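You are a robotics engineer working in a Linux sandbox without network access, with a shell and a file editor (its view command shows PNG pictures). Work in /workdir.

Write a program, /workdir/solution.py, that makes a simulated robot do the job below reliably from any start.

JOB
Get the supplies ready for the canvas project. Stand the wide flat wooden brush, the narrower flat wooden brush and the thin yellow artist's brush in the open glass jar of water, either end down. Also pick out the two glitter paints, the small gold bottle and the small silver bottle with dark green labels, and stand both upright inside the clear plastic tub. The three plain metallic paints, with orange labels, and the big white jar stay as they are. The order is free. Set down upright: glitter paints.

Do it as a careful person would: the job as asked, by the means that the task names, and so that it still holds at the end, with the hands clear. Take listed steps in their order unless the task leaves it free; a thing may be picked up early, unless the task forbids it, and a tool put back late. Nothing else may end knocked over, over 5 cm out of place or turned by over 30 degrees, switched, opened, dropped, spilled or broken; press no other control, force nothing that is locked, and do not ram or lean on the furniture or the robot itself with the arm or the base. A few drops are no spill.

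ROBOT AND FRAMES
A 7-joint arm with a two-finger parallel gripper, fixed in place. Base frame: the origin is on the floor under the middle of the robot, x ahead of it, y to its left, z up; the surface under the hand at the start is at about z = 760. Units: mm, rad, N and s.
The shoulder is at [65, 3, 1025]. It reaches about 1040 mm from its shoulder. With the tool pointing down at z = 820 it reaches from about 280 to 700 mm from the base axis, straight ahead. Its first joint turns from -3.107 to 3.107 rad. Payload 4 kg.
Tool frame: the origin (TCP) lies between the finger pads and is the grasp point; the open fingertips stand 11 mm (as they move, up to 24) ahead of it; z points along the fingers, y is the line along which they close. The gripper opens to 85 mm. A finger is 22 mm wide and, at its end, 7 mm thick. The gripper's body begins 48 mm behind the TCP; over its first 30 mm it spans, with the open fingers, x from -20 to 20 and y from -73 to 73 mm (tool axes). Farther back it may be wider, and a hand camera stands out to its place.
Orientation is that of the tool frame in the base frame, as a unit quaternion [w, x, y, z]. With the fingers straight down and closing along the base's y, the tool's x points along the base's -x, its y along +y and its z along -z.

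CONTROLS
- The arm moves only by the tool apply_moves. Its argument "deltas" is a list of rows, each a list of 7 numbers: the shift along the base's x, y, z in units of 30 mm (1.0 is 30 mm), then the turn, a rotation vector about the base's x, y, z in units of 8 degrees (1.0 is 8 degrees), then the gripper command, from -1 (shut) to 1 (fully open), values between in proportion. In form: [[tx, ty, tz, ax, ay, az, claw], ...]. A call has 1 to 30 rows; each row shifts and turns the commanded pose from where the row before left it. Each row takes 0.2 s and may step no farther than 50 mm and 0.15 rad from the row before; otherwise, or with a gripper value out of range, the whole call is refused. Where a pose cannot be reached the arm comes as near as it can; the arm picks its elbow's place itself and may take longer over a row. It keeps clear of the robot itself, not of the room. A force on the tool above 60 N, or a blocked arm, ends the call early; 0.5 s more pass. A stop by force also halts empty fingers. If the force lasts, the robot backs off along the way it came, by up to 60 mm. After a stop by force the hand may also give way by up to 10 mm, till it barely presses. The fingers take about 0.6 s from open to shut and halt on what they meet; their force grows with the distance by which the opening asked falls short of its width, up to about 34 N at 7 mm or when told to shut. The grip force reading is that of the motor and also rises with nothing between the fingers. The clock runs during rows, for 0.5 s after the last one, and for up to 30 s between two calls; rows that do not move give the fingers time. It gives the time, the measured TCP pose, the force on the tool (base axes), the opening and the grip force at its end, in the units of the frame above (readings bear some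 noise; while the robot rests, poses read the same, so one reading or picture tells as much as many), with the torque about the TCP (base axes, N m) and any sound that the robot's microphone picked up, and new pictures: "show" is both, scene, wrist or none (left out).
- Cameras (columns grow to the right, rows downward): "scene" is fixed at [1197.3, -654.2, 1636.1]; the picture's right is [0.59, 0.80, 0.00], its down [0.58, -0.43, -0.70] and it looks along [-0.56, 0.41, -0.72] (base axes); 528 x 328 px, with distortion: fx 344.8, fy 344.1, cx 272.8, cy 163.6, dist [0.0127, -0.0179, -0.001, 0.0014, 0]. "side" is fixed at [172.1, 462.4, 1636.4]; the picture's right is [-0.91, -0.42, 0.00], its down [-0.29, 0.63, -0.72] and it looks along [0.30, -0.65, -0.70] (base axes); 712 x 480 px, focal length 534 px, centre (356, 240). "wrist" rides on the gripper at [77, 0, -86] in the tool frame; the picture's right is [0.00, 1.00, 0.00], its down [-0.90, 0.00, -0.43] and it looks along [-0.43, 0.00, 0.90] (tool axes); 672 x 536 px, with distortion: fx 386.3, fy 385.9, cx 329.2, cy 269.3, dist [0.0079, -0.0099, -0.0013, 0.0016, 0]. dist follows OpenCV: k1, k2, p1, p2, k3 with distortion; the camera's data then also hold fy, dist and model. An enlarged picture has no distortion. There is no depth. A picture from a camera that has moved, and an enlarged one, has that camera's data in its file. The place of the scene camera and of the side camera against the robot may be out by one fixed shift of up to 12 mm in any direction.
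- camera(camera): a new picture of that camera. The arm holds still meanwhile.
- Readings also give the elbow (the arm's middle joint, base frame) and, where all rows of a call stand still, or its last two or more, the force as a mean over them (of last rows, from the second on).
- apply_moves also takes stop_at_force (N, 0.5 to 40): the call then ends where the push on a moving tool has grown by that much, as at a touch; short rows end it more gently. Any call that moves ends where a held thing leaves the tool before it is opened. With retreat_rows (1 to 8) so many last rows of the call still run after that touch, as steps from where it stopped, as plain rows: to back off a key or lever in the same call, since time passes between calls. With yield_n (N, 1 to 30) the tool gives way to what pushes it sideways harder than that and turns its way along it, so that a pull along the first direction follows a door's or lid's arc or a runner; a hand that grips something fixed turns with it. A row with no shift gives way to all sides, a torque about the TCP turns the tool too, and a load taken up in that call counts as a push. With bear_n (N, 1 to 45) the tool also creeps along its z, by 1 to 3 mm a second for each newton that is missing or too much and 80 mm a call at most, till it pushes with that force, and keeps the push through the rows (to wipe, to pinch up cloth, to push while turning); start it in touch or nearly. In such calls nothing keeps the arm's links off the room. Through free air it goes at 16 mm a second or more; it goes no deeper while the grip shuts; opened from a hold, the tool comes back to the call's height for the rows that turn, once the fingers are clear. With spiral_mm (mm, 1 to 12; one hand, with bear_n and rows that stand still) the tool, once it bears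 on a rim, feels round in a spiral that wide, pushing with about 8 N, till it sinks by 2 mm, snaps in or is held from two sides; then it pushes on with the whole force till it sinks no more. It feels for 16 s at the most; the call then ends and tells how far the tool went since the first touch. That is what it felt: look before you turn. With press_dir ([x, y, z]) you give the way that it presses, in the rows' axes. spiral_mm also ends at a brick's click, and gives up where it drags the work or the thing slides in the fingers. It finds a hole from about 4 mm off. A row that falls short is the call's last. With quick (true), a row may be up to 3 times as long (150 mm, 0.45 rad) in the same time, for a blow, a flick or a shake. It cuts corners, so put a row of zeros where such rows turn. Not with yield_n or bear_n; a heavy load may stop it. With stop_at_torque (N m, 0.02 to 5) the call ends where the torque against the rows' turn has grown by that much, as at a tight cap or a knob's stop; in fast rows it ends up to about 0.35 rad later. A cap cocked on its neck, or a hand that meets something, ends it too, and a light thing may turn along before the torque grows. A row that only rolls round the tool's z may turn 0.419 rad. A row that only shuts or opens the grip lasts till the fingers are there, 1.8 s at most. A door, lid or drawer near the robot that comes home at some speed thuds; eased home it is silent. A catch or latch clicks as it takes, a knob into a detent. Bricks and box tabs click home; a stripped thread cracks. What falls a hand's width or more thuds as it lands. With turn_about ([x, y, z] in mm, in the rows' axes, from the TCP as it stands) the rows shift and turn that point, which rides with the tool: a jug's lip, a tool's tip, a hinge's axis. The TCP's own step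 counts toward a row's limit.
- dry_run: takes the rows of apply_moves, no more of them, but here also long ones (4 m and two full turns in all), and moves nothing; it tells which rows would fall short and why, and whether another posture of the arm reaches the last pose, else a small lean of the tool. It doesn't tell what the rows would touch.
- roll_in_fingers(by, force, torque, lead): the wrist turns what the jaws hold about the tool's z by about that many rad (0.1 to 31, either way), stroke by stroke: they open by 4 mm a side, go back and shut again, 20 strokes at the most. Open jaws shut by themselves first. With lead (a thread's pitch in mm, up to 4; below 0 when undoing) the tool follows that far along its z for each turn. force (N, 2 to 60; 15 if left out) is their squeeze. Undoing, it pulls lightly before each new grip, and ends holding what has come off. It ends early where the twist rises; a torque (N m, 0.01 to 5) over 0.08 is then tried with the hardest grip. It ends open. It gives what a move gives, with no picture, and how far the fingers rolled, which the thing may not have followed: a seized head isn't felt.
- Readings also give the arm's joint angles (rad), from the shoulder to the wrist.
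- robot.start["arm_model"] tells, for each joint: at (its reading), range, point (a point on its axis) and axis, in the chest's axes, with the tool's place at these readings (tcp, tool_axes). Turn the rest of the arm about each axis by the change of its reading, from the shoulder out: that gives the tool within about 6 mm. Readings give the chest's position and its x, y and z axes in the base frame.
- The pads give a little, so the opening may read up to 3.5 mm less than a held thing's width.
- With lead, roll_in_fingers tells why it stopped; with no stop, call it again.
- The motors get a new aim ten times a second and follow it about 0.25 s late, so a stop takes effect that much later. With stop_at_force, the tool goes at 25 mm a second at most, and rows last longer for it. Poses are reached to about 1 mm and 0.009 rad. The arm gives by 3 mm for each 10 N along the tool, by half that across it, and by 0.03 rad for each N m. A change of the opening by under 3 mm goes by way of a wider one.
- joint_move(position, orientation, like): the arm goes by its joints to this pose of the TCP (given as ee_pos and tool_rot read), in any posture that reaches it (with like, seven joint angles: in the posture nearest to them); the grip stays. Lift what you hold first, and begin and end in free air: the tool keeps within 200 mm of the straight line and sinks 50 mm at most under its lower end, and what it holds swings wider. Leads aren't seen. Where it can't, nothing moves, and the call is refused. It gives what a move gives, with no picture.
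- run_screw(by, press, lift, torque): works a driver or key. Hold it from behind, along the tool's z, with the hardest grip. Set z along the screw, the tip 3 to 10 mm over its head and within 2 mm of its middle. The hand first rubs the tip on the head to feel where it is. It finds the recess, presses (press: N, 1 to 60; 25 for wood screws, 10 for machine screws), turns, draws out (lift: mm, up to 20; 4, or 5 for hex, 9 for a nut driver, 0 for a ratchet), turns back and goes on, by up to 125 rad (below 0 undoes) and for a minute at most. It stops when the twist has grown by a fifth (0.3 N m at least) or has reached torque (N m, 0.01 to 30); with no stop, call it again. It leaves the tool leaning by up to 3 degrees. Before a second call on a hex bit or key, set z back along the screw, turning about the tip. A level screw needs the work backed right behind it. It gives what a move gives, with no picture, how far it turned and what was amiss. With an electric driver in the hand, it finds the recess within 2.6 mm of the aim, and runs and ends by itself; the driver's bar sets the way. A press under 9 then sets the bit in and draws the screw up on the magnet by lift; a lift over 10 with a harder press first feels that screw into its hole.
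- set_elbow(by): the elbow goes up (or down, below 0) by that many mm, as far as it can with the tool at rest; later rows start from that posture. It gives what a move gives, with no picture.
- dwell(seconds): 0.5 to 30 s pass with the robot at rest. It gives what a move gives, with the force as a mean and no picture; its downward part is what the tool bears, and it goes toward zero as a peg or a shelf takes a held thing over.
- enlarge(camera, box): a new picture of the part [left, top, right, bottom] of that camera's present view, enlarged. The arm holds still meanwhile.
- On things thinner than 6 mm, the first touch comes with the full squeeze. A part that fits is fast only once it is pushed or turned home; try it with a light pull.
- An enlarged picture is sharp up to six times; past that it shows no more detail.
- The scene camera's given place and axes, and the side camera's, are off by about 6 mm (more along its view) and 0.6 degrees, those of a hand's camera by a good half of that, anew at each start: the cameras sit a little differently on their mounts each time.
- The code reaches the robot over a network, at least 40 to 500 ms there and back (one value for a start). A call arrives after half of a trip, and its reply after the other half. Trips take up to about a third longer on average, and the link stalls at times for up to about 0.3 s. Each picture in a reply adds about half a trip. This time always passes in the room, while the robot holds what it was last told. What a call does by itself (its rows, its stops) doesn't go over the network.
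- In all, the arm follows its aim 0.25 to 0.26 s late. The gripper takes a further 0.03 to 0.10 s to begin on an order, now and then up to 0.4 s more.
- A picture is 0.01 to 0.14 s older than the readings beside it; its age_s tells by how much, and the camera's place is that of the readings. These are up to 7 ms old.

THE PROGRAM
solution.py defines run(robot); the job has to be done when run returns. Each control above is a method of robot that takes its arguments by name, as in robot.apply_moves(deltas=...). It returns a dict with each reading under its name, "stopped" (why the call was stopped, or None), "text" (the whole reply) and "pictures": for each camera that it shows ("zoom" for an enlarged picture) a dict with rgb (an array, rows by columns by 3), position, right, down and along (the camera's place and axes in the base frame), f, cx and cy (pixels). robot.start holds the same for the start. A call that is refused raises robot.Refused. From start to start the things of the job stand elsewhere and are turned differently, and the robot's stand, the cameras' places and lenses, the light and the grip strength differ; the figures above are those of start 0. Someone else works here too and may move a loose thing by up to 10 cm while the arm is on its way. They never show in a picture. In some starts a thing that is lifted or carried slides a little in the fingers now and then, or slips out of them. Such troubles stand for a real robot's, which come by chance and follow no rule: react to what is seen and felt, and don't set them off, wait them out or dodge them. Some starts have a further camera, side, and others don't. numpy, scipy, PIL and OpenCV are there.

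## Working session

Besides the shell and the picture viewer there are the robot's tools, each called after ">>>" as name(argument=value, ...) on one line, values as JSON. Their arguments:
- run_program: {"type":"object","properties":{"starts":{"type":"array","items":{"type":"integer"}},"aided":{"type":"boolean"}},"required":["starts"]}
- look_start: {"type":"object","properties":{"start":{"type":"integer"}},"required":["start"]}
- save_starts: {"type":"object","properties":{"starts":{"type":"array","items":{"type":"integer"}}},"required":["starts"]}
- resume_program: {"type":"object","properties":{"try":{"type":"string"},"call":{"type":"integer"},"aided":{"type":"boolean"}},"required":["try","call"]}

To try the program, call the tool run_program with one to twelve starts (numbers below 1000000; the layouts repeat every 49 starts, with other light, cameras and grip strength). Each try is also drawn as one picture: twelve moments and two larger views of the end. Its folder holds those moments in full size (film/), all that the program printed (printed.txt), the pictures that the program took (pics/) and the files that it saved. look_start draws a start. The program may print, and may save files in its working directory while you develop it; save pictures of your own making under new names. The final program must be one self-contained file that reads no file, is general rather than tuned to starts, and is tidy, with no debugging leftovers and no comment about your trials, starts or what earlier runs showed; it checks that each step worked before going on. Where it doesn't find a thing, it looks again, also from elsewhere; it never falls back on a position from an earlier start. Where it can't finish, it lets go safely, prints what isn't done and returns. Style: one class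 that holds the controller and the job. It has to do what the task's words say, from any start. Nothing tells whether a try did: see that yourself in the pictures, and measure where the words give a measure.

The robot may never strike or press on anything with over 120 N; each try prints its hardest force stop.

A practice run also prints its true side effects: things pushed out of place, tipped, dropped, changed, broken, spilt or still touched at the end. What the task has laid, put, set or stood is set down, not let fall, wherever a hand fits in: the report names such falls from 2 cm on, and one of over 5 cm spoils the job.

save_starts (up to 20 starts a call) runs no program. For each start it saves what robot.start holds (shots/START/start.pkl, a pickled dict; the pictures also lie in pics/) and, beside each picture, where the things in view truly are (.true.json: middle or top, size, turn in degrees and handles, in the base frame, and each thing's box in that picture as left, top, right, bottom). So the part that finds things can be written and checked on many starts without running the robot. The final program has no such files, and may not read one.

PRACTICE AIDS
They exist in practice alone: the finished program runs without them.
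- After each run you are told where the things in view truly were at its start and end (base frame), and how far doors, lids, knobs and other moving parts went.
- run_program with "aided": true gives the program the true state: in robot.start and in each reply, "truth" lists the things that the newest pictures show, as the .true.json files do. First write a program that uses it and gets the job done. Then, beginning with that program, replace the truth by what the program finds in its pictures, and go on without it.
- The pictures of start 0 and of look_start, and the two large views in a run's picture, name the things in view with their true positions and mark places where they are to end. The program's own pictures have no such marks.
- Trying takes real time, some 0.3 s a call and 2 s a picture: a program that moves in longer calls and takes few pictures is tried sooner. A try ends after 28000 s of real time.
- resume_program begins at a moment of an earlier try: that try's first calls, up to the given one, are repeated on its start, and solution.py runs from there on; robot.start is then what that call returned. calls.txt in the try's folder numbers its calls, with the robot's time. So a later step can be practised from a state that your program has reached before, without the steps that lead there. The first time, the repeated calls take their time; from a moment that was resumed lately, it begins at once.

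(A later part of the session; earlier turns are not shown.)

```bash
cd /workdir; ls; ls dev runs | head -120; wc -l dev/final.py; sed -n 1,330p dev/final.py
```

```text
dev
pics
runs
shots
solution.py
start0
dev:
a.png
b.png
base.py
base4.py
cal.pkl
common.py
drift.py
exp3.py
exp4.py
exp5.py
fall.pkl
final.py
final_v1.py
final_v2.py
final_v3.py
lg.sh
mk.sh
mk_fall.py
patch.py
reads.pkl
scores.py
sh.py
sv.py
t_b2.py
t_bot.py
t_br.py
t_brush.py
t_cal.py
t_cap.py
t_cap2.py
t_cls.py
t_cue.py
t_fall.py
t_gap.py
t_gr.py
t_hand.py
t_jar.py
t_jar2.py
t_lean.py
t_ly.py
t_ov.py
t_plan.py
t_plan2.py
t_round.py
t_rz.py
t_sl.py
t_sp.py
t_sp2.py
t_v.py
t_v2.py
t_wj.py
t_x.py
vision.py
vision_old.py
vt.py
vt2.py
vt3.py
x1.py
x2.py

runs:
002_start1
004_start0
005_start0
006_start1
007_start1
007_start2
007_start3
007_start4
007_start5
007_start6
007_start7
007_start8
008_start11
008_start12
008_start26
008_start9
009_start51
010_start1031
010_start1032
011_start1032
012_start1029
012_start1030
012_start1034
012_start1035
012_start1040
012_start1041
012_start1042
012_start1045
012_start1051
012_start1055
012_start1057
013_start1051
014_start1029
015_start1029
016_start1029
017_start1030
017_start1033
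017_start1034
017_start1036
018_start1031
018_start1032
018_start1041
018_start1055
019_start1029
019_start1031
019_start1032
019_start1041
019_start1045
019_start1051
020_start1030
020_start1033
020_start1034
020_start1035
020_start1036
020_start1037
020_start1038
020_start1039
020_start1040
1166 dev/final.py
"""Stand three brushes in the water jar and the two glitter paints in the clear tub.

Things are found by fitting their outlines and colours to pictures of the hand camera.
Lengths are in mm, angles in rad.
"""
import itertools
from types import SimpleNamespace

import cv2
import numpy as np
from scipy.optimize import least_squares
from scipy.spatial.transform import Rotation

rad = np.radians
UP = np.array([0.0, 0.0, 1.0])
UPRIGHT = -np.pi / 2
TABLE, STAND_FLOOR, TUB_FLOOR, JAR_FLOOR = 760.0, 821.0, 825.0, 765.0
CRUISE = 1080.0
SHOULDER = np.array([62.0, 0.0, 1025.0])
TOOL = np.diag([1.0, -1.0, -1.0])
LENS, LENS_TILT = np.array([77.0, 0.0, 86.0]), rad(25.4)
SEEN, WOOD, BRISTLE, ORANGE, BLACK, GLITTER = range(6)


# ---------------------------------------------------------------- geometry
# A pose is [x, y, z, heading, pitch, bank]; a positive pitch points down.
# A thing points from its foot to its top. The hand points from its fingers to its camera's
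# side, so its fingers point straight down at pitch 0.

def unit(v):
    return v / np.linalg.norm(v, axis=-1, keepdims=True)


def level(heading):
    return np.stack([np.cos(heading), np.sin(heading), np.zeros_like(heading)], -1)


def bearing(v):
    return np.arctan2(v[..., 1], v[..., 0])


def apart(a, b):
    return np.hypot(a[..., 0] - b[..., 0], a[..., 1] - b[..., 1])


def combinations(*ranges):
    return np.array(list(itertools.product(*ranges)), float)


def make_pose(place, height, heading=0.0, pitch=UPRIGHT):
    return np.array([place[0], place[1], height, heading, pitch, 0.0])


def shifted(pose, shift):
    return pose + np.r_[shift, 0, 0, 0]


def is_upright(pose):
    return pose[4] < rad(-70)


def body_axes(pose):
    """Rows: along the thing, across it to the left, and out of its face."""
    heading, pitch, bank = pose[..., 3], pose[..., 4, None], pose[..., 5, None]
    along = level(heading) * np.cos(pitch) - UP * np.sin(pitch)
    left = level(heading + np.pi / 2)
    left = left * np.cos(bank) + np.cross(along, left) * np.sin(bank)
    return np.stack([along, left, np.cross(along, left)], -2)


def pose_from(place, axes):
    angles = [bearing(axes[..., 0, :]), -np.arcsin(np.clip(axes[..., 0, 2], -1, 1)),
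              np.arctan2(axes[..., 1, 2], axes[..., 2, 2])]
    return np.concatenate([place, np.stack(angles, -1)], -1)


def grid(centre, reach, step):
    """Copies of a pose all over a level disc."""
    line = np.arange(-(reach // step), reach // step + 1) * step
    offsets = combinations(line, line, [0], [0], [0], [0])
    return centre + offsets[np.hypot(offsets[:, 0], offsets[:, 1]) <= reach]


def turned(poses, headings):
    return (poses[:, None] + headings[:, None] * np.eye(6)[3]).reshape(-1, 6)


# ---------------------------------------------------------------- arm and hand
# A hold is [how far above its middle a thing is gripped, how far the fingers lean to its top,
# how far its axis lies ahead of the tool's origin].

def pose_in_hand(hold):
    offset, lean, ahead = np.moveaxis(hold, -1, 0)
    zero = np.zeros_like(lean)
    return np.stack([-offset * np.cos(lean), zero, -offset * np.sin(lean) - ahead, zero, -lean, zero], -1)


def hand_for(pose, hold):
    """Where the hand is when a thing in this hold has this pose."""
    inner = pose_in_hand(hold)
    axes = body_axes(inner).swapaxes(-1, -2) @ body_axes(pose)
    return pose_from(pose[..., :3] - (inner[..., None, :3] @ axes)[..., 0, :], axes)


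def wrist_turn(hand):
    """The hand's heading against its bearing, within the span that the wrist can sweep."""
    return (hand[3] - bearing(hand) + rad(205)) % (2 * np.pi) - rad(205)


def shoulder_to_wrist(hands):
    return hands[..., :3] + 309.5 * body_axes(hands)[..., 2, :] - SHOULDER


def lifted(hand, by):
    """The hand higher up, drawn back toward the robot where the arm is too short for it otherwise."""
    wrist = shoulder_to_wrist(hand) + UP * by
    spare = np.sqrt(726 ** 2 - wrist[2] ** 2) - np.hypot(*wrist[:2])
    return shifted(hand, UP * by + min(0, spare) * level(bearing(wrist)))


def raised(hand, height):
    return lifted(hand, max(0, height - hand[2]))


def ease(hands):
    """Above 0 where the elbow and the wrist stay well clear of their ends."""
    upper_arm, forearm = 421, 314
    face, wrist = body_axes(hands)[..., 2, :], shoulder_to_wrist(hands)
    span, line = np.linalg.norm(wrist, axis=-1), unit(wrist)
    rise = np.arccos(np.clip((upper_arm ** 2 + span ** 2 - forearm ** 2) / (2 * upper_arm * span), -1, 1))
    elbow = upper_arm * (np.cos(rise)[..., None] * line + np.sin(rise)[..., None] * unit(UP - line * line[..., 2:]))
    bend = np.arccos(np.clip((unit(elbow - wrist) * face).sum(-1), -1, 1))
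    return np.min([1.88 - bend, (715 - span) / 100, (span - 300) / 150], 0)


def finger_tip(width):
    return np.interp(width, [0, 20, 40, 60, 85], [24, 23.5, 22, 18.5, 11])


def hand_blocks(width):
    """The hand's left half as boxes: five for the finger, then palm, wrist and camera."""
    tip, y = finger_tip(width), width / 2
    return np.array([[(-11, 11), (y, y + 7), (-tip, 38 - tip)],
                     [(-7, 7), (y + 7, y + 13), (12 - tip, 38 - tip)],
                     [(-19, 19), (y + 4, y + 19), (38 - tip, 66 - tip)],
                     [(-13, 13), (y + 19, y + 34), (37 - tip, 66 - tip)],
                     [(-13, 13), (y + 30, y / 2 + 55), (52 - tip, 75)],
                     [(-20, 20), (0, 45), (48, 78)],
                     [(-42, 42), (0, 42), (78, 310)],
                     [(0, 92), (0, 46), (84, 150)]], np.float32)


def clearance(hands, width, points):
    """The gap between the points and the hand, with the space between its fingers, at each pose."""
    blocks = hand_blocks(width)
    points = points[points[:, 2] > hands[:, 2].min() - 60].astype(np.float32)
    gaps = []
    for hand in hands.astype(np.float32):
        x, y, z = body_axes(hand).astype(np.float32) @ (points - hand[:3]).T
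        gaps.append(min(np.max([back - x, x - front, abs(y) - side, low - z, z - high], 0).min(initial=50)
                        for (back, front), (_, side), (low, high) in blocks))
    return np.array(gaps)


def lowest_point(hands, width):
    corners = np.concatenate([combinations(x, [-y[1], y[1]], z) for x, y, z in hand_blocks(width)])
    return hands[:, 2] + (body_axes(hands)[..., 2] @ corners.T).min(1)


# ---------------------------------------------------------------- shapes
# A shape holds edge points with their tangents, spots with weights on the colour cues, and a shell
# of points. A profile lists (place along it, half width). A round shape turns its face to the camera.

def stroke(corners, count):
    corners = np.array(corners, float)
    run = np.r_[0, np.cumsum(np.linalg.norm(np.diff(corners, axis=0), axis=1))]

    def trace(distances):
        return np.column_stack([np.interp(distances, run, column) for column in corners.T])

    at = (np.arange(count) + 0.5) / count * run[-1]
    return trace(at), trace(at + 0.5) - trace(at - 0.5)


def section(count, span=180, boxy=False):
    """Points round a unit circle, or round a square with rounded corners."""
    angles = rad(np.linspace(-span, span, count))
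    points = np.c_[np.sin(angles), np.cos(angles)]
    return points / np.linalg.norm(points, 4, axis=1, keepdims=True) if boxy else points


def ring(height, radius, count, span=180, boxy=False):
    return stroke(np.c_[np.full(91, height), radius * section(91, span, boxy)], count)


def lathe(profile, boxy=False, depth=np.inf):
    """Points all over a turned body, some 5 mm apart; depth flattens it."""
    length = np.linalg.norm(np.diff(profile, axis=0), axis=1).sum()
    points = [(along, *(width * point)) for along, width in stroke(profile, int(length / 4))[0]
              for point in section(4 * int(2 + width / 3.5) + 1, boxy=boxy)[1:]]
    return np.clip(points, [-np.inf, -np.inf, -depth], [np.inf, np.inf, depth])


def flanks(profile, count, height=0):
    return [stroke([(s, side * w, height) for s, w in profile], count) for side in (1, -1)]


def patch(cue, weight, *ranges):
    spots = combinations(*ranges)
    return spots, np.tile(np.eye(6)[cue] * weight / len(spots), (len(spots), 1))


def make_shape(name, strokes, patches=(), is_round=True, **facts):
    edges, tangents = map(np.concatenate, zip(*strokes))
    spots, weights = map(np.concatenate, zip(*patches or [patch(SEEN, 0, [0], [0], [0])]))
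    return SimpleNamespace(name=name, edges=edges, tangents=tangents, spots=spots, weights=weights,
                           is_round=is_round, **facts)


def changed(record, **changes):
    return SimpleNamespace(**{**vars(record), **changes})


BRUSH_RESTS = [(767, 0), (786, 13), (804, 26), (800, -26), (828, 0)]


def flat_brush(name, head, seat):
    """A wooden brush whose head is 2 * head wide; its foot is to stand seat mm off the jar's middle."""
    handle = [(97, 0), (96.5, 2.5), (95, 5.5), (91, 8.2), (84, 9.8), (64, 10.8), (44, 10.3), (24, 8.8),
              (4, 7.8), (-6, 8.8), (-14, 5.5 + 0.31 * head), (-24, head - 0.6), (-32, head - 0.4)]
    tuft = [(-32, head), (-63, head), (-97, head + 0.7)]
    bands = [stroke([(s, -head, 3), (s, head, 3)], 8) for s in (-32, -63)]
    across = np.linspace(-head + 3, head - 3, 4)
    patches = [patch(WOOD, 0.4, np.linspace(-20, 80, 9), [-5, 5], [3]),
               patch(WOOD, -0.25, [-41, -54], across, [3]),
               patch(BRISTLE, 0.35, [-71, -87], across, [3]),
               patch(BRISTLE, -0.2, [-71, -87], [-head - 4, head + 4], [0]),
               patch(WOOD, -0.15, [0, 20, 40], [-13.5, 13.5], [0])]
    return make_shape(name, flanks(handle, 30, 2) + flanks(tuft, 14, 2) + bands, patches, False,
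                      shell=lathe(handle + tuft, depth=3), half=97, rests=BRUSH_RESTS, step=4.5, seat=seat,
                      marks=[(0, WOOD), (-80, BRISTLE), (65, WOOD)], grip=21, openings=(32, 28))


def artist_brush():
    handle, tuft = [(90, 1.6), (50, 3.0), (0, 3.9), (-44, 3.9)], [(-47, 3.6), (-90, 4.0)]
    strokes = flanks(handle, 24) + flanks(tuft, 6) + [stroke([(-44, -3, 2), (-44, 3, 2)], 3)]
    patches = [patch(ORANGE, 0.8, np.linspace(-41, 85, 22), [0], [1.5]),
               patch(ORANGE, -0.3, np.linspace(-35, 75, 8), [-7, 7], [0]),
               patch(ORANGE, -0.9, [-60, -54, -48, 93, 97, 102], [0], [0])]
    return make_shape("yellow brush", strokes, patches, shell=lathe(handle + tuft), half=90,
                      rests=BRUSH_RESTS, step=2.5, seat=24, marks=[(0, ORANGE), (50, ORANGE)], grip=6, openings=(22, 15))


BRUSHES = [flat_brush("wide brush", 22.8, 12), flat_brush("narrow brush", 16.0, 20), artist_brush()]
BOTTLE = make_shape("paint bottle",
                    [ring(50, 13.7, 20), ring(29, 13.5, 6, 60), ring(-50, 17, 6, 60)]
                    + flanks([(31, 14), (48, 14)], 3) + flanks([(-45, 17.5), (20, 17.5)], 8),
                    [patch(BLACK, 0.6, [34, 39, 44], [-6, 0, 6], [13]),
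                     patch(BLACK, -0.6, [6, 13, 20], [-7, 0, 7], [16.5])],
                    shell=lathe([(-50, 17.5), (22, 17.5), (29, 14), (50, 14), (50, 0)]), half=50)
FALLEN = make_shape("fallen paint bottle",
                    [ring(50, 13.7, 6, 90), ring(28, 13.5, 6, 70), ring(-50, 17, 10, 90)]
                    + flanks([(31, 14), (48, 14)], 4) + flanks([(-47, 17.5), (18, 17.5), (25, 14)], 12),
                    [patch(BLACK, 0.25, [33, 39, 45], [-7, 0, 7], [12]),
                     patch(GLITTER, -0.15, [36, 42], [-5, 0, 5], [13]),
                     patch(GLITTER, 0.4, np.linspace(-42, 18, 7), [-9, 0, 9], [16]),
                     patch(GLITTER, -0.2, np.linspace(-42, 18, 5), [-26, 26], [0]),
                     patch(GLITTER, -0.15, [-64], [-9, 0, 9], [0])],
                    shell=BOTTLE.shell, half=50, step=5, marks=[(0, GLITTER), (40, BLACK), (-25, GLITTER)],
                    rests=[(778, 0), (798, 0), (840, 0), (852, -17), (863, -40), (872, -72)])
FALLEN_OUTLINE = changed(FALLEN, weights=0 * FALLEN.weights)
CAP = make_shape("bottle cap", [ring(50, 13.7, 24), ring(29, 13.7, 8, 70), ring(18, 17.5, 8, 80)],
                 [patch(BLACK, 0.5, [35, 40, 45], [-6, 0, 6], [13]), patch(BLACK, 0.3, [50], [-10, 10], [-5, 5]),
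                  patch(BLACK, -0.4, [10, 18], [-7, 0, 7], [16.5])])
STAND = make_shape("stand", [ring(4, 173.5, 72), ring(6, 154, 24)], shell=lathe([(6, 158), (7, 174), (-60, 174)]))
JAR = make_shape("water jar", [ring(113, 39, 32), ring(90, 43, 24), ring(57, 42.5, 20), ring(10, 44.5, 20)],
                 shell=lathe([(0, 45), (115, 45), (190, 58)]))
TUB = make_shape("tub", [ring(65, 69.5, 32), ring(65, 64.5, 32), ring(53, 61, 24), ring(6, 54, 16), ring(2, 49, 16)],
                 shell=lathe([(4, 51), (66, 64), (66, 70), (50, 70), (0, 58)]))
WHITE_JAR = make_shape("white jar", [ring(130, 47, 64), ring(95, 53, 32, boxy=True), ring(2, 52, 32, boxy=True)],
                       [patch(WOOD, 0.3, [130], [-25, 0, 25], [-25, 0, 25])], False,
                       shell=np.r_[lathe([(0, 53.5), (95, 53.5), (104, 46)], True), lathe([(108, 48), (131, 48), (131, 0)])])


def surfaces(things):
    return np.concatenate([pose[:3] + shape.shell @ body_axes(pose) for shape, pose in things])


# ---------------------------------------------------------------- pictures

def camera_axes(picture):
    return np.array([picture["right"], picture["down"], picture["along"]], float)


def lens_matrix(picture):
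    return np.array([[picture["f"], 0, picture["cx"]], [0, picture.get("fy", picture["f"]), picture["cy"]], [0, 0, 1]])


def distortion(picture):
    return np.array(picture.get("dist", np.zeros(5)), float)


def mounted(shot, mount):
    """The camera's place and axes for a picture, corrected by the error of its mount."""
    hand = body_axes(shot["hand"])
    turn = Rotation.from_rotvec(mount[3:] @ hand / 500).as_matrix()
    return shot["position"] + mount[:3] @ hand, camera_axes(shot) @ turn.T


def fit_mount(shots):
    """The error of the camera's mount that makes the rays to common features meet."""
    features = []
    for shot in shots:
        grey = cv2.cvtColor(shot["rgb"], cv2.COLOR_RGB2GRAY)
        beside_fingers = np.full_like(grey, 255)
        beside_fingers[320:, :230] = beside_fingers[320:, 430:] = 0
        keys, looks = cv2.SIFT_create(1500, contrastThreshold=0.02).detectAndCompute(grey, beside_fingers)
        if len(keys) > 10:
            rays = cv2.undistortPoints(np.array([[k.pt] for k in keys]), lens_matrix(shot), distortion(shot))
            features.append((shot, unit(np.c_[rays[:, 0], np.ones(len(keys))]), looks))
    pairs = []
    for (one, rays, looks), (two, other_rays, other_looks) in itertools.combinations(features, 2):
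        sure = [a for a, b in cv2.BFMatcher().knnMatch(looks, other_looks, 2) if a.distance < 0.7 * b.distance]
        pairs.append((one, rays[[m.queryIdx for m in sure]], two, other_rays[[m.trainIdx for m in sure]]))

    def misses(mount):
        pixels = [0.15 * mount]
        for one, rays, two, other_rays in pairs:
            (eye, axes), (other_eye, other_axes) = mounted(one, mount), mounted(two, mount)
            a, b, base = rays @ axes, other_rays @ other_axes, other_eye - eye
```

```bash
cd /workdir; sed -n 330,720p dev/final.py
```

```text
            a, b, base = rays @ axes, other_rays @ other_axes, other_eye - eye
            spread = np.hypot(np.linalg.norm(np.cross(a, base), axis=1), np.linalg.norm(np.cross(b, base), axis=1))
            pixels.append(np.cross(a, b) @ base / (spread + 1e-6) * one["f"])
        return np.concatenate(pixels)

    mount = np.zeros(6)
    for scale in (3, 1, 0.4):
        mount = least_squares(misses, mount, loss="cauchy", f_scale=scale).x
    return mount


def cloth_white(rgb):
    pixels = rgb.reshape(-1, 3).astype(np.float32)
    grey = pixels.mean(1)
    cloth = (grey > 0.7 * np.percentile(grey, 97)) & (pixels.max(1) < 253) & (np.ptp(pixels, axis=1) < 0.3 * grey)
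    return np.median(pixels[cloth] if cloth.any() else pixels, 0)


def project(view, points):
    seen = (points - view.eye) @ view.matrix.T
    return seen[..., :2] / np.maximum(seen[..., 2:], 1)


def sample(image, pixels):
    flat = pixels.reshape(-1, 2).astype(np.float32)
    sheet = np.pad(flat, ((0, 1024 - len(flat) % 1024), (0, 0))).reshape(-1, 1024, 2)
    values = cv2.remap(image, sheet, None, cv2.INTER_LINEAR)
    return values.reshape(-1, image.shape[2])[:len(flat)].reshape(*pixels.shape[:-1], image.shape[2])


def ramp(value, low, high):
    return np.clip((value - low) / (high - low), 0, 1)


def speckle(grey, size):
    """What is left of a picture without its smooth parts and its level and upright stripes."""
    for kernel in ((1, 9), (9, 1)):
        grey = grey - cv2.GaussianBlur(grey, kernel, size)
    return grey


def colour_cues(rgb, white):
    """Maps from 0 to 1 of how much each pixel looks like each material. What is washed out may be wood."""
    colour = rgb / white
    red, green, blue = cv2.GaussianBlur(colour, None, 1.0).transpose(2, 0, 1)
    warmth = np.log((green + 0.05) / (blue + 0.05))
    orange = ramp(warmth, 0.45, 0.75) * ramp(red, 0.15, 0.3)
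    lit = ramp(red, 0.15, 0.3) * (1 - orange)
    black = 1 - ramp(np.max([red, green, blue], 0), 0.2, 0.32)
    grain = cv2.medianBlur(np.uint8(np.minimum(3000 * abs(speckle(colour.mean(2), 1.5)), 255)), 7)
    glitter = ramp(grain / (np.percentile(grain, 80) + 1), 0.7, 1.8)
    wood = np.maximum(ramp(warmth, 0.015, 0.055) * lit, 0.9 * ramp(rgb[..., 1], 240, 252))
    return np.dstack([np.ones_like(red), wood, ramp(warmth, 0.12, 0.2) * lit, orange, black, glitter])


def make_view(shot, mount, white):
    """A picture made ready for fitting: undistorted, with the fingers left out."""
    rgb = cv2.undistort(shot["rgb"], lens_matrix(shot), distortion(shot)).astype(np.float32)
    eye, axes = mounted(shot, mount)
    view = SimpleNamespace(rgb=rgb, colour=rgb / white, eye=eye, matrix=lens_matrix(shot) @ axes,
                           focal=shot["f"], edge_maps={}, columns=[])
    seen = np.pad(np.ones(np.subtract(rgb.shape[:2], 6), np.uint8), 3)
    fingers = [shot["hand"][:3] + combinations(*block) * [1, side, 1] @ body_axes(shot["hand"])
               for block in hand_blocks(shot["width"])[:6] for side in (1, -1)]
    for corners in fingers:
        hull = cv2.convexHull(np.int32(project(view, corners).round()))
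        cv2.fillConvexPoly(seen, hull, 0)
        cv2.polylines(seen, [hull], True, 0, 5)
    view.cues = (colour_cues(rgb, white) * seen[..., None]).astype(np.float32)
    return view


def in_sight(view, points):
    """Which points lie behind none of the view's upright columns (place, radius, top)."""
    ray, clear = view.eye - points, np.ones(points.shape[:-1], bool)
    for place, radius, top in view.columns:
        offset = place[:2] - points[..., :2]
        share = (offset * ray[..., :2]).sum(-1) / (ray[..., :2] ** 2).sum(-1)
        share = np.clip(share, 0, (top - points[..., 2]) / ray[..., 2])
        clear &= np.linalg.norm(offset - share[..., None] * ray[..., :2], axis=-1) > radius
    return clear


def probe(view, image, points):
    """What one of the view's maps shows at these points, and zero where they are hidden."""
    values = sample(image, project(view, points))
    return values * in_sight(view, points)[..., None] if view.columns else values


def edge_map(view, blur):
    """Each pixel's edge direction as a double angle, nearly independent of contrast."""
    blur = 0.8 * 1.5 ** max(0, round(np.log(blur / 0.8) / np.log(1.5)))
    if blur not in view.edge_maps:
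        smooth = cv2.GaussianBlur(view.rgb, None, blur)
        slope = (cv2.Sobel(smooth, -1, 1, 0) + 1j * cv2.Sobel(smooth, -1, 0, 1)) * np.float32(blur / 8)
        power = (abs(slope) ** 2).mean(2) + 2.5
        edges = (slope ** 2).mean(2) / np.sqrt(power * cv2.GaussianBlur(power, None, 3 * blur))
        view.edge_maps[blur] = np.dstack([edges.real, edges.imag, np.ones_like(power)]) * view.cues[..., :1]
    return view.edge_maps[blur]


def match(shape, poses, views, blur=0.8):
    """How well the views show the shape at each pose; blur is the tolerance in mm."""
    flat = poses.reshape(-1, 6).astype(np.float32)
    if len(flat) > 4000:
        parts = np.array_split(flat, len(flat) // 2000)
        return np.concatenate([match(shape, part, views, blur) for part in parts]).reshape(poses.shape[:-1])
    axes, origin = body_axes(flat).astype(np.float32), flat[:, None, :3]
    edge = shown = colour = spotted = 0
    for view in views:
        if shape.is_round:
            left = unit(np.cross(view.eye - flat[:, :3], axes[:, 0]) + 1e-6)
            axes = np.stack([axes[:, 0], left, np.cross(axes[:, 0], left)], 1)
        points = origin + shape.edges @ axes
        way = project(view, points + shape.tangents @ axes) - project(view, points)
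        way = way[..., 0] + 1j * way[..., 1]
        way = way ** 2 / (abs(way) ** 2 + 1e-9)
        scale = view.focal / np.median(np.linalg.norm(points[:, 0] - view.eye, axis=1))
        found = probe(view, edge_map(view, blur * scale), points)
        edge = edge - (found[..., 0] * way.real + found[..., 1] * way.imag).mean(1)
        shown = shown + found[..., 2].mean(1)
        cues = probe(view, view.cues, origin + shape.spots @ axes)
        colour = colour + (cues * shape.weights).sum((1, 2))
        spotted = spotted + cues[..., SEEN].mean(1)
    return (edge / np.maximum(shown, 0.7) + colour / np.maximum(spotted, 0.7)).reshape(poses.shape[:-1])


def distinct(a, b, spacing):
    return apart(a, b) > spacing or np.cos(a[3] - b[3]) < 0.9


def climb(shape, views, poses, spread, rounds, blur):
    """Move each pose to the nearest best match. Gives (score, pose) pairs, the best first."""
    rng = np.random.default_rng(0)
    for shrink in np.geomspace(1, 0.08, rounds):
        steps = rng.normal(size=(12 * np.count_nonzero(spread), 6)) * spread * shrink
        steps[0] = 0
        trials = poses[:, None] + steps
        scores = match(shape, trials, views, max(0.7, blur * shrink))
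        poses = trials[np.arange(len(poses)), scores.argmax(1)]
    return sorted(zip(scores.max(1), poses), key=lambda pair: -pair[0])


def locate(shape, views, starts, count=6, spacing=15, spread=(3, 3, 0, 0, 0, 0), rounds=12):
    peaks = []
    for pose in starts[np.argsort(-match(shape, starts, views, 2.2))[:3000]]:
        if len(peaks) < count and all(distinct(pose, peak, spacing) for peak in peaks):
            peaks.append(pose)
    return climb(shape, views, np.array(peaks), np.array(spread), rounds, 2.2)


def locate_lying(shape, views, centre, reach):
    """Search a disc for a thing that lies or leans in one of its usual rests."""
    starts = []
    for height, pitch in shape.rests:
        poses = grid(make_pose(centre, height, 0, rad(pitch)), reach, shape.step)
        for number, (offset, cue) in enumerate(shape.marks):
            if number == 1:
                poses = turned(poses, np.arange(0, 2 * np.pi, 1.75 * shape.step / shape.half))
            points = poses[:, :3] + offset * body_axes(poses)[:, 0]
            cues = sum(probe(view, view.cues, points) for view in views)
            poses = poses[cues[:, cue] > 0.4 * np.maximum(cues[:, SEEN], 1)]
        starts.extend(poses)
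    if not starts:
        return []
    spread = np.array([3, 3, 4, 0.04, 0.06, 0 if shape.is_round else 0.1])
    rough = locate(shape, views, np.array(starts), 10, 10, spread, 16)
    return climb(shape, views, np.array([pose for _, pose in rough[:5]]), spread / 2, 20, 1.0)


def behind(views, white_jar, bottles=()):
    """The views, with what the white jar and these upright bottles hide left out."""
    columns = [(white_jar, 57, white_jar[2] + 132)] + [(pose, 19, pose[2] + 52) for pose in bottles]
    return [changed(view, columns=columns) for view in views]


def locate_bottles(views, stand, white_jar):
    """The five paints, as far as they stand upright on the stand."""
    starts = grid(shifted(stand, UP * (BOTTLE.half + 1)), 160, 4)
    bottles = []
    for _, pose in locate(BOTTLE, views, starts[apart(starts, white_jar) > 62], 12, 20):
        side_views = [view for view in views if apart(view.eye, pose) > 45]
        if match(BOTTLE, pose, side_views) > 0.65 and all(apart(pose, other) > 31 for other in bottles):
            bottles.append(pose)
    return bottles[:5]


def underside(bottle):
    return bottle[..., 2] - 50 * abs(np.sin(bottle[..., 4])) - 17.5 * np.cos(bottle[..., 4])


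def settle(bottle, views, floor):
    """Refit a fallen bottle so that it rests on the floor, or on something just above it."""
    shifts, fits = np.arange(-9, 10, 3), []
    starts = bottle + combinations(shifts, shifts, [0], [-0.12, 0, 0.12], rad(np.arange(-24, 25, 6)), [0])
    for lift in (1, 6, 13):
        starts[:, 2] += floor + lift - underside(starts)
        best = starts[np.argsort(-match(FALLEN, starts, views, 1.5))[:3]]
        score, pose = climb(FALLEN, views, best, np.array([1.5, 1.5, 0.5, 0.04, 0.02, 0]), 14, 1.0)[0]
        fits.append((score - 0.006 * lift, pose))
    return max(fits, key=lambda fit: fit[0])


def read_label(bottle, views):
    """How much an upright bottle sparkles, and how much green and orange label it shows."""
    heights, along = np.arange(19, -44, -0.75), body_axes(bottle)[0]
    angles = rad(np.linspace(-60, 60, 48))[:, None]
    sparkle, green_area, orange_area = 1e-3, 0, 0
    for view in views:
        side = unit(np.cross(along, view.eye - bottle[:3]))
        wall = 17.3 * (np.cos(angles) * np.cross(side, along) + np.sin(angles) * side)
        points = bottle[:3] + wall + heights[:, None, None] * along
        clear = probe(view, view.cues, points)[..., SEEN] > 0.9
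        wall = sample(view.colour, project(view, points))
        red, green, blue = np.log(cv2.GaussianBlur(wall, None, 1) + 0.03).transpose(2, 0, 1)
        orange_area = max(orange_area, (clear & (red - 1.5 * green + 0.5 * blue > 0.16) & (red > -1.4)).mean())
        green_area = max(green_area, (clear & (green - red > 0.14) & (green - blue > -0.05) & (green < -0.5)).mean())
        grain = speckle(np.log(wall.mean(2) + 0.05), 2)
        grain = abs(grain[clear & (heights > 0)[:, None]])
        if grain.size:
            sparkle = max(sparkle, np.median(grain) * min(1, grain.size / 1100) ** 0.4)
    return sparkle, ramp(green_area, 0.005, 0.03), ramp(orange_area, 0.005, 0.025)


# ---------------------------------------------------------------- grasps

def best_grasp(poses, holds, demerits, openings, grip, obstacles, missed=(), floor=None):
    """The reachable grasp with the most room, unlike those that missed.

    Without a floor, the fingertips may meet what lies below.
    """
    hands = hand_for(poses, holds)
    usable = ease(hands) > -0.1
    demerits = demerits - 4 * np.minimum(ease(hands), ease(shifted(hands, UP * 110))).clip(max=0)
    for hand in missed:
        alike = abs(body_axes(hands) - body_axes(hand)).max((1, 2)) < 0.15
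        demerits = demerits + 3 * (alike & (np.linalg.norm((hands - hand)[:, :3], axis=1) < 8))
    if not usable.any():
        return SimpleNamespace(room=-np.inf, merit=-np.inf)
    hands, holds, demerits = hands[usable], holds[usable], demerits[usable]
    ways_out = np.tile(UP, (len(hands), 1)) if is_upright(poses[0]) else body_axes(hands)[:, 2]
    options = []
    for narrowing, opening in enumerate(openings):
        room = clearance(hands, opening, obstacles)
        if not is_upright(poses[0]):
            room = np.minimum(room, clearance(hands + np.pad(35 * ways_out, ((0, 0), (0, 3))), opening, obstacles))
        if floor is not None:
            room = np.minimum(room, 2 * (lowest_point(hands, opening) - floor))
        merit = np.minimum(room, 3) + 0.4 * np.minimum(room, 8) - demerits - 1.5 * narrowing
        i = merit.argmax()
        options.append(SimpleNamespace(hand=hands[i], hold=holds[i].copy(), way_out=ways_out[i], opening=opening,
                                       grip=grip, room=room[i], merit=merit[i]))
    return max(options, key=lambda option: option.merit)


def brush_grasp(shape, pose, obstacles, missed=()):
    """By the edges of the handle, so far up that the fingers stay outside the jar."""
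    slides = np.array([0, -5, 5, 10])
    holds = combinations(shape.half / 2 + slides, [rad(6)], [finger_tip(shape.grip) - 11])
    return best_grasp(np.tile(pose, (len(holds), 1)), holds, 0.1 * abs(slides), shape.openings, shape.grip,
                      obstacles, missed)


def brush_press(pose, obstacles):
    """The shut fingertips on a brush's handle, to draw it aside."""
    holds = combinations([35, 20, 50, 65, 0, -20], [rad(6)], [finger_tip(0) + 4])
    return best_grasp(np.tile(pose, (len(holds), 1)), holds, 0.05 * abs(holds[:, 0] - 35), [0], 0,
                      obstacles[obstacles[:, 2] > pose[2] + 40])


def bottle_grasp(pose, obstacles, missed=()):
    """An upright bottle by its cap, from above and from the robot's side."""
    turn, offset, lean, ahead = combinations(rad(np.arange(-70, 71, 5)), [39, 42], rad(np.arange(20, 71, 5)), [13, 17]).T
    poses = pose + (bearing(pose) - pose[3] + turn)[:, None] * np.eye(6)[5]
    demerits = abs(turn) + 1.5 * abs(lean - rad(60)) + 0.3 * (offset - 39) + 0.3 * (ahead - 13)
    return best_grasp(poses, np.c_[offset, lean, ahead], demerits, (38, 35), 29, obstacles, missed)


def fits_tub(offset, lean):
    """Whether a bottle held so can be stood in the tub."""
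    return (lean > rad(15)) & (offset + 40 * lean > 38)


def fallen_grasp(pose, obstacles, missed=()):
    """A lying bottle by its cap or its body, if possible so that it can go straight into the tub."""
    options = []
    for offsets, openings, grip in (([39], (40, 35), 29), ([-36, -24, -12, 0, 12], (46, 41), 35)):
        bank, offset, lean = combinations(rad(np.arange(-32, 33, 8)), offsets, rad(np.arange(-70, 71, 10))).T
        demerits = 2 * abs(bank) + 0.5 * abs(lean - rad(40)) + 0.01 * abs(offset) + 3 * ~fits_tub(offset, lean)
        options.append(best_grasp(pose + bank[:, None] * np.eye(6)[5], np.c_[offset, lean, 0 * lean + 15], demerits,
                                  openings, grip, obstacles, missed, underside(pose)))
    return max(options, key=lambda option: option.merit)


def astride(pose, obstacles):
    """Both fingertips on the back of a lying bottle, to slide it along."""
    bank, offset, lean = combinations(rad(np.arange(-24, 25, 8)), [-35, -15, 5], rad(np.arange(-70, 71, 10))).T
    poses = pose + bank[:, None] * np.eye(6)[5]
    poses[:, :3] += (12.7 + 11 * abs(np.sin(lean)))[:, None] * body_axes(poses)[:, 2]
    return best_grasp(poses, np.c_[offset, lean, 0 * lean + finger_tip(24)],
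                      4 * abs(bank) + abs(lean) + 0.05 * abs(offset + 15), [24], 24, obstacles, (), underside(pose))


def slide_for_room(pose, obstacles):
    """The free shift of a lying bottle that leaves the most room to grasp it."""
    def gap(shift):
        spine = pose[:3] + shift + np.arange(-40, 41, 10)[:, None] * body_axes(pose)[0]
        return np.linalg.norm(obstacles[:, None] - spine, axis=-1).min(initial=50)

    shifts = [reach * level(heading) for reach in (14, 28) for heading in rad(np.arange(0, 360, 30))]
    free = [shift for shift in shifts if min(gap(shift / 2), gap(shift)) > min(gap(0), 17) - 2]
    return max(free, key=lambda shift: fallen_grasp(shifted(pose, shift), obstacles).merit, default=None)


class SupplyJob:
    """The controller and the job. A step that goes wrong raises RuntimeError and is tried afresh."""

    def __init__(self, robot):
        self.robot = robot
        self.read(robot.start)
        self.aim, self.opening = self.hand, 85.0
        self.mount, self.white = np.zeros(6), np.full(3, 200, np.float32)
        self.stand = self.jar = self.cloth = self.jar_heading = None
        self.held = self.let_go_at = self.doubted = None
        self.glitter_bar, self.spots_in_tub, self.missed = -4.4, [], []

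    # ------------------------------------------------------------ moving

    def read(self, reply):
        w, x, y, z = reply["tool_rot"]
        axes = TOOL @ Rotation.from_quat([x, y, z, w]).as_matrix().T
        self.hand, self.width = pose_from(np.array(reply["ee_pos"], float), axes), reply["width"]

    def rows(self, targets, step):
        rows, last = [], self.aim
        for target in targets:
            shift = (target - last)[:3]
            turn = Rotation.from_matrix(body_axes(target).T @ body_axes(last)).as_rotvec()
            count = int(max(np.linalg.norm(shift), 320 * np.linalg.norm(turn)) / step) + 1
            rows += [np.r_[shift / count / 30, turn / count / rad(8), self.opening / 42.5 - 1].tolist()] * count
            last = target
        return rows

    def can_go(self, *targets):
        return "would fall short" not in self.robot.dry_run(deltas=self.rows(targets, 120)[:30])

    def check_held(self):
        if self.held and self.width < 2.5:
            name, self.held, self.let_go_at = self.held.shape.name, None, self.hand
            raise RuntimeError(f"the {name} slipped out of the fingers")

    def move(self, targets, step, **options):
        """Go straight from target to target. Gives why the arm ended short of the last, or None."""
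        rows = self.rows(targets, step)
        for first in range(0, len(rows), 30):
            reply = self.robot.apply_moves(deltas=rows[first:first + 30], **options)
            self.read(reply)
            halt = reply["stopped"] or next((key for key in reply if key.startswith("out of reach")), None)
            if halt:
                break
        self.aim = self.hand if halt else targets[-1]
        self.check_held()
        return halt

    def go(self, *targets, step=35):
        halt = self.move(targets, step)
        if halt:
            raise RuntimeError(f"a move ended early ({halt})")

    def touch(self, *targets, step=3, force=2):
        """Go on until the hand, or what it holds, meets something. Tells whether it did."""
        halt = self.move(targets, step, stop_at_force=force)
        if halt and halt.startswith("out of reach"):
            raise RuntimeError("a place is out of reach")
        return bool(halt)

    def grip(self, opening):
        self.opening = float(opening)
        self.move([self.aim] * 2, 35)

    def swing(self, target):
        """Go by the joints to a posture with the elbow up and the wrist far from its ends, if there is a way."""
        side, turn = bearing(target[:3] - SHOULDER), wrist_turn(target)
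        like = [side, 0.2, 0, 1.3, 0, 1.3, turn] if turn > -2.3 else [side - 0.3, 0.3, 0.4, 1.5, -0.2, 1.3, -2.6]
        x, y, z, w = Rotation.from_matrix((TOOL @ body_axes(target)).T).as_quat().tolist()
        try:
            reply = self.robot.joint_move(position=target[:3].tolist(), orientation=[w, x, y, z],
                                          like=[float(angle) for angle in like])
        except self.robot.Refused:
            return
        self.read(reply)
```

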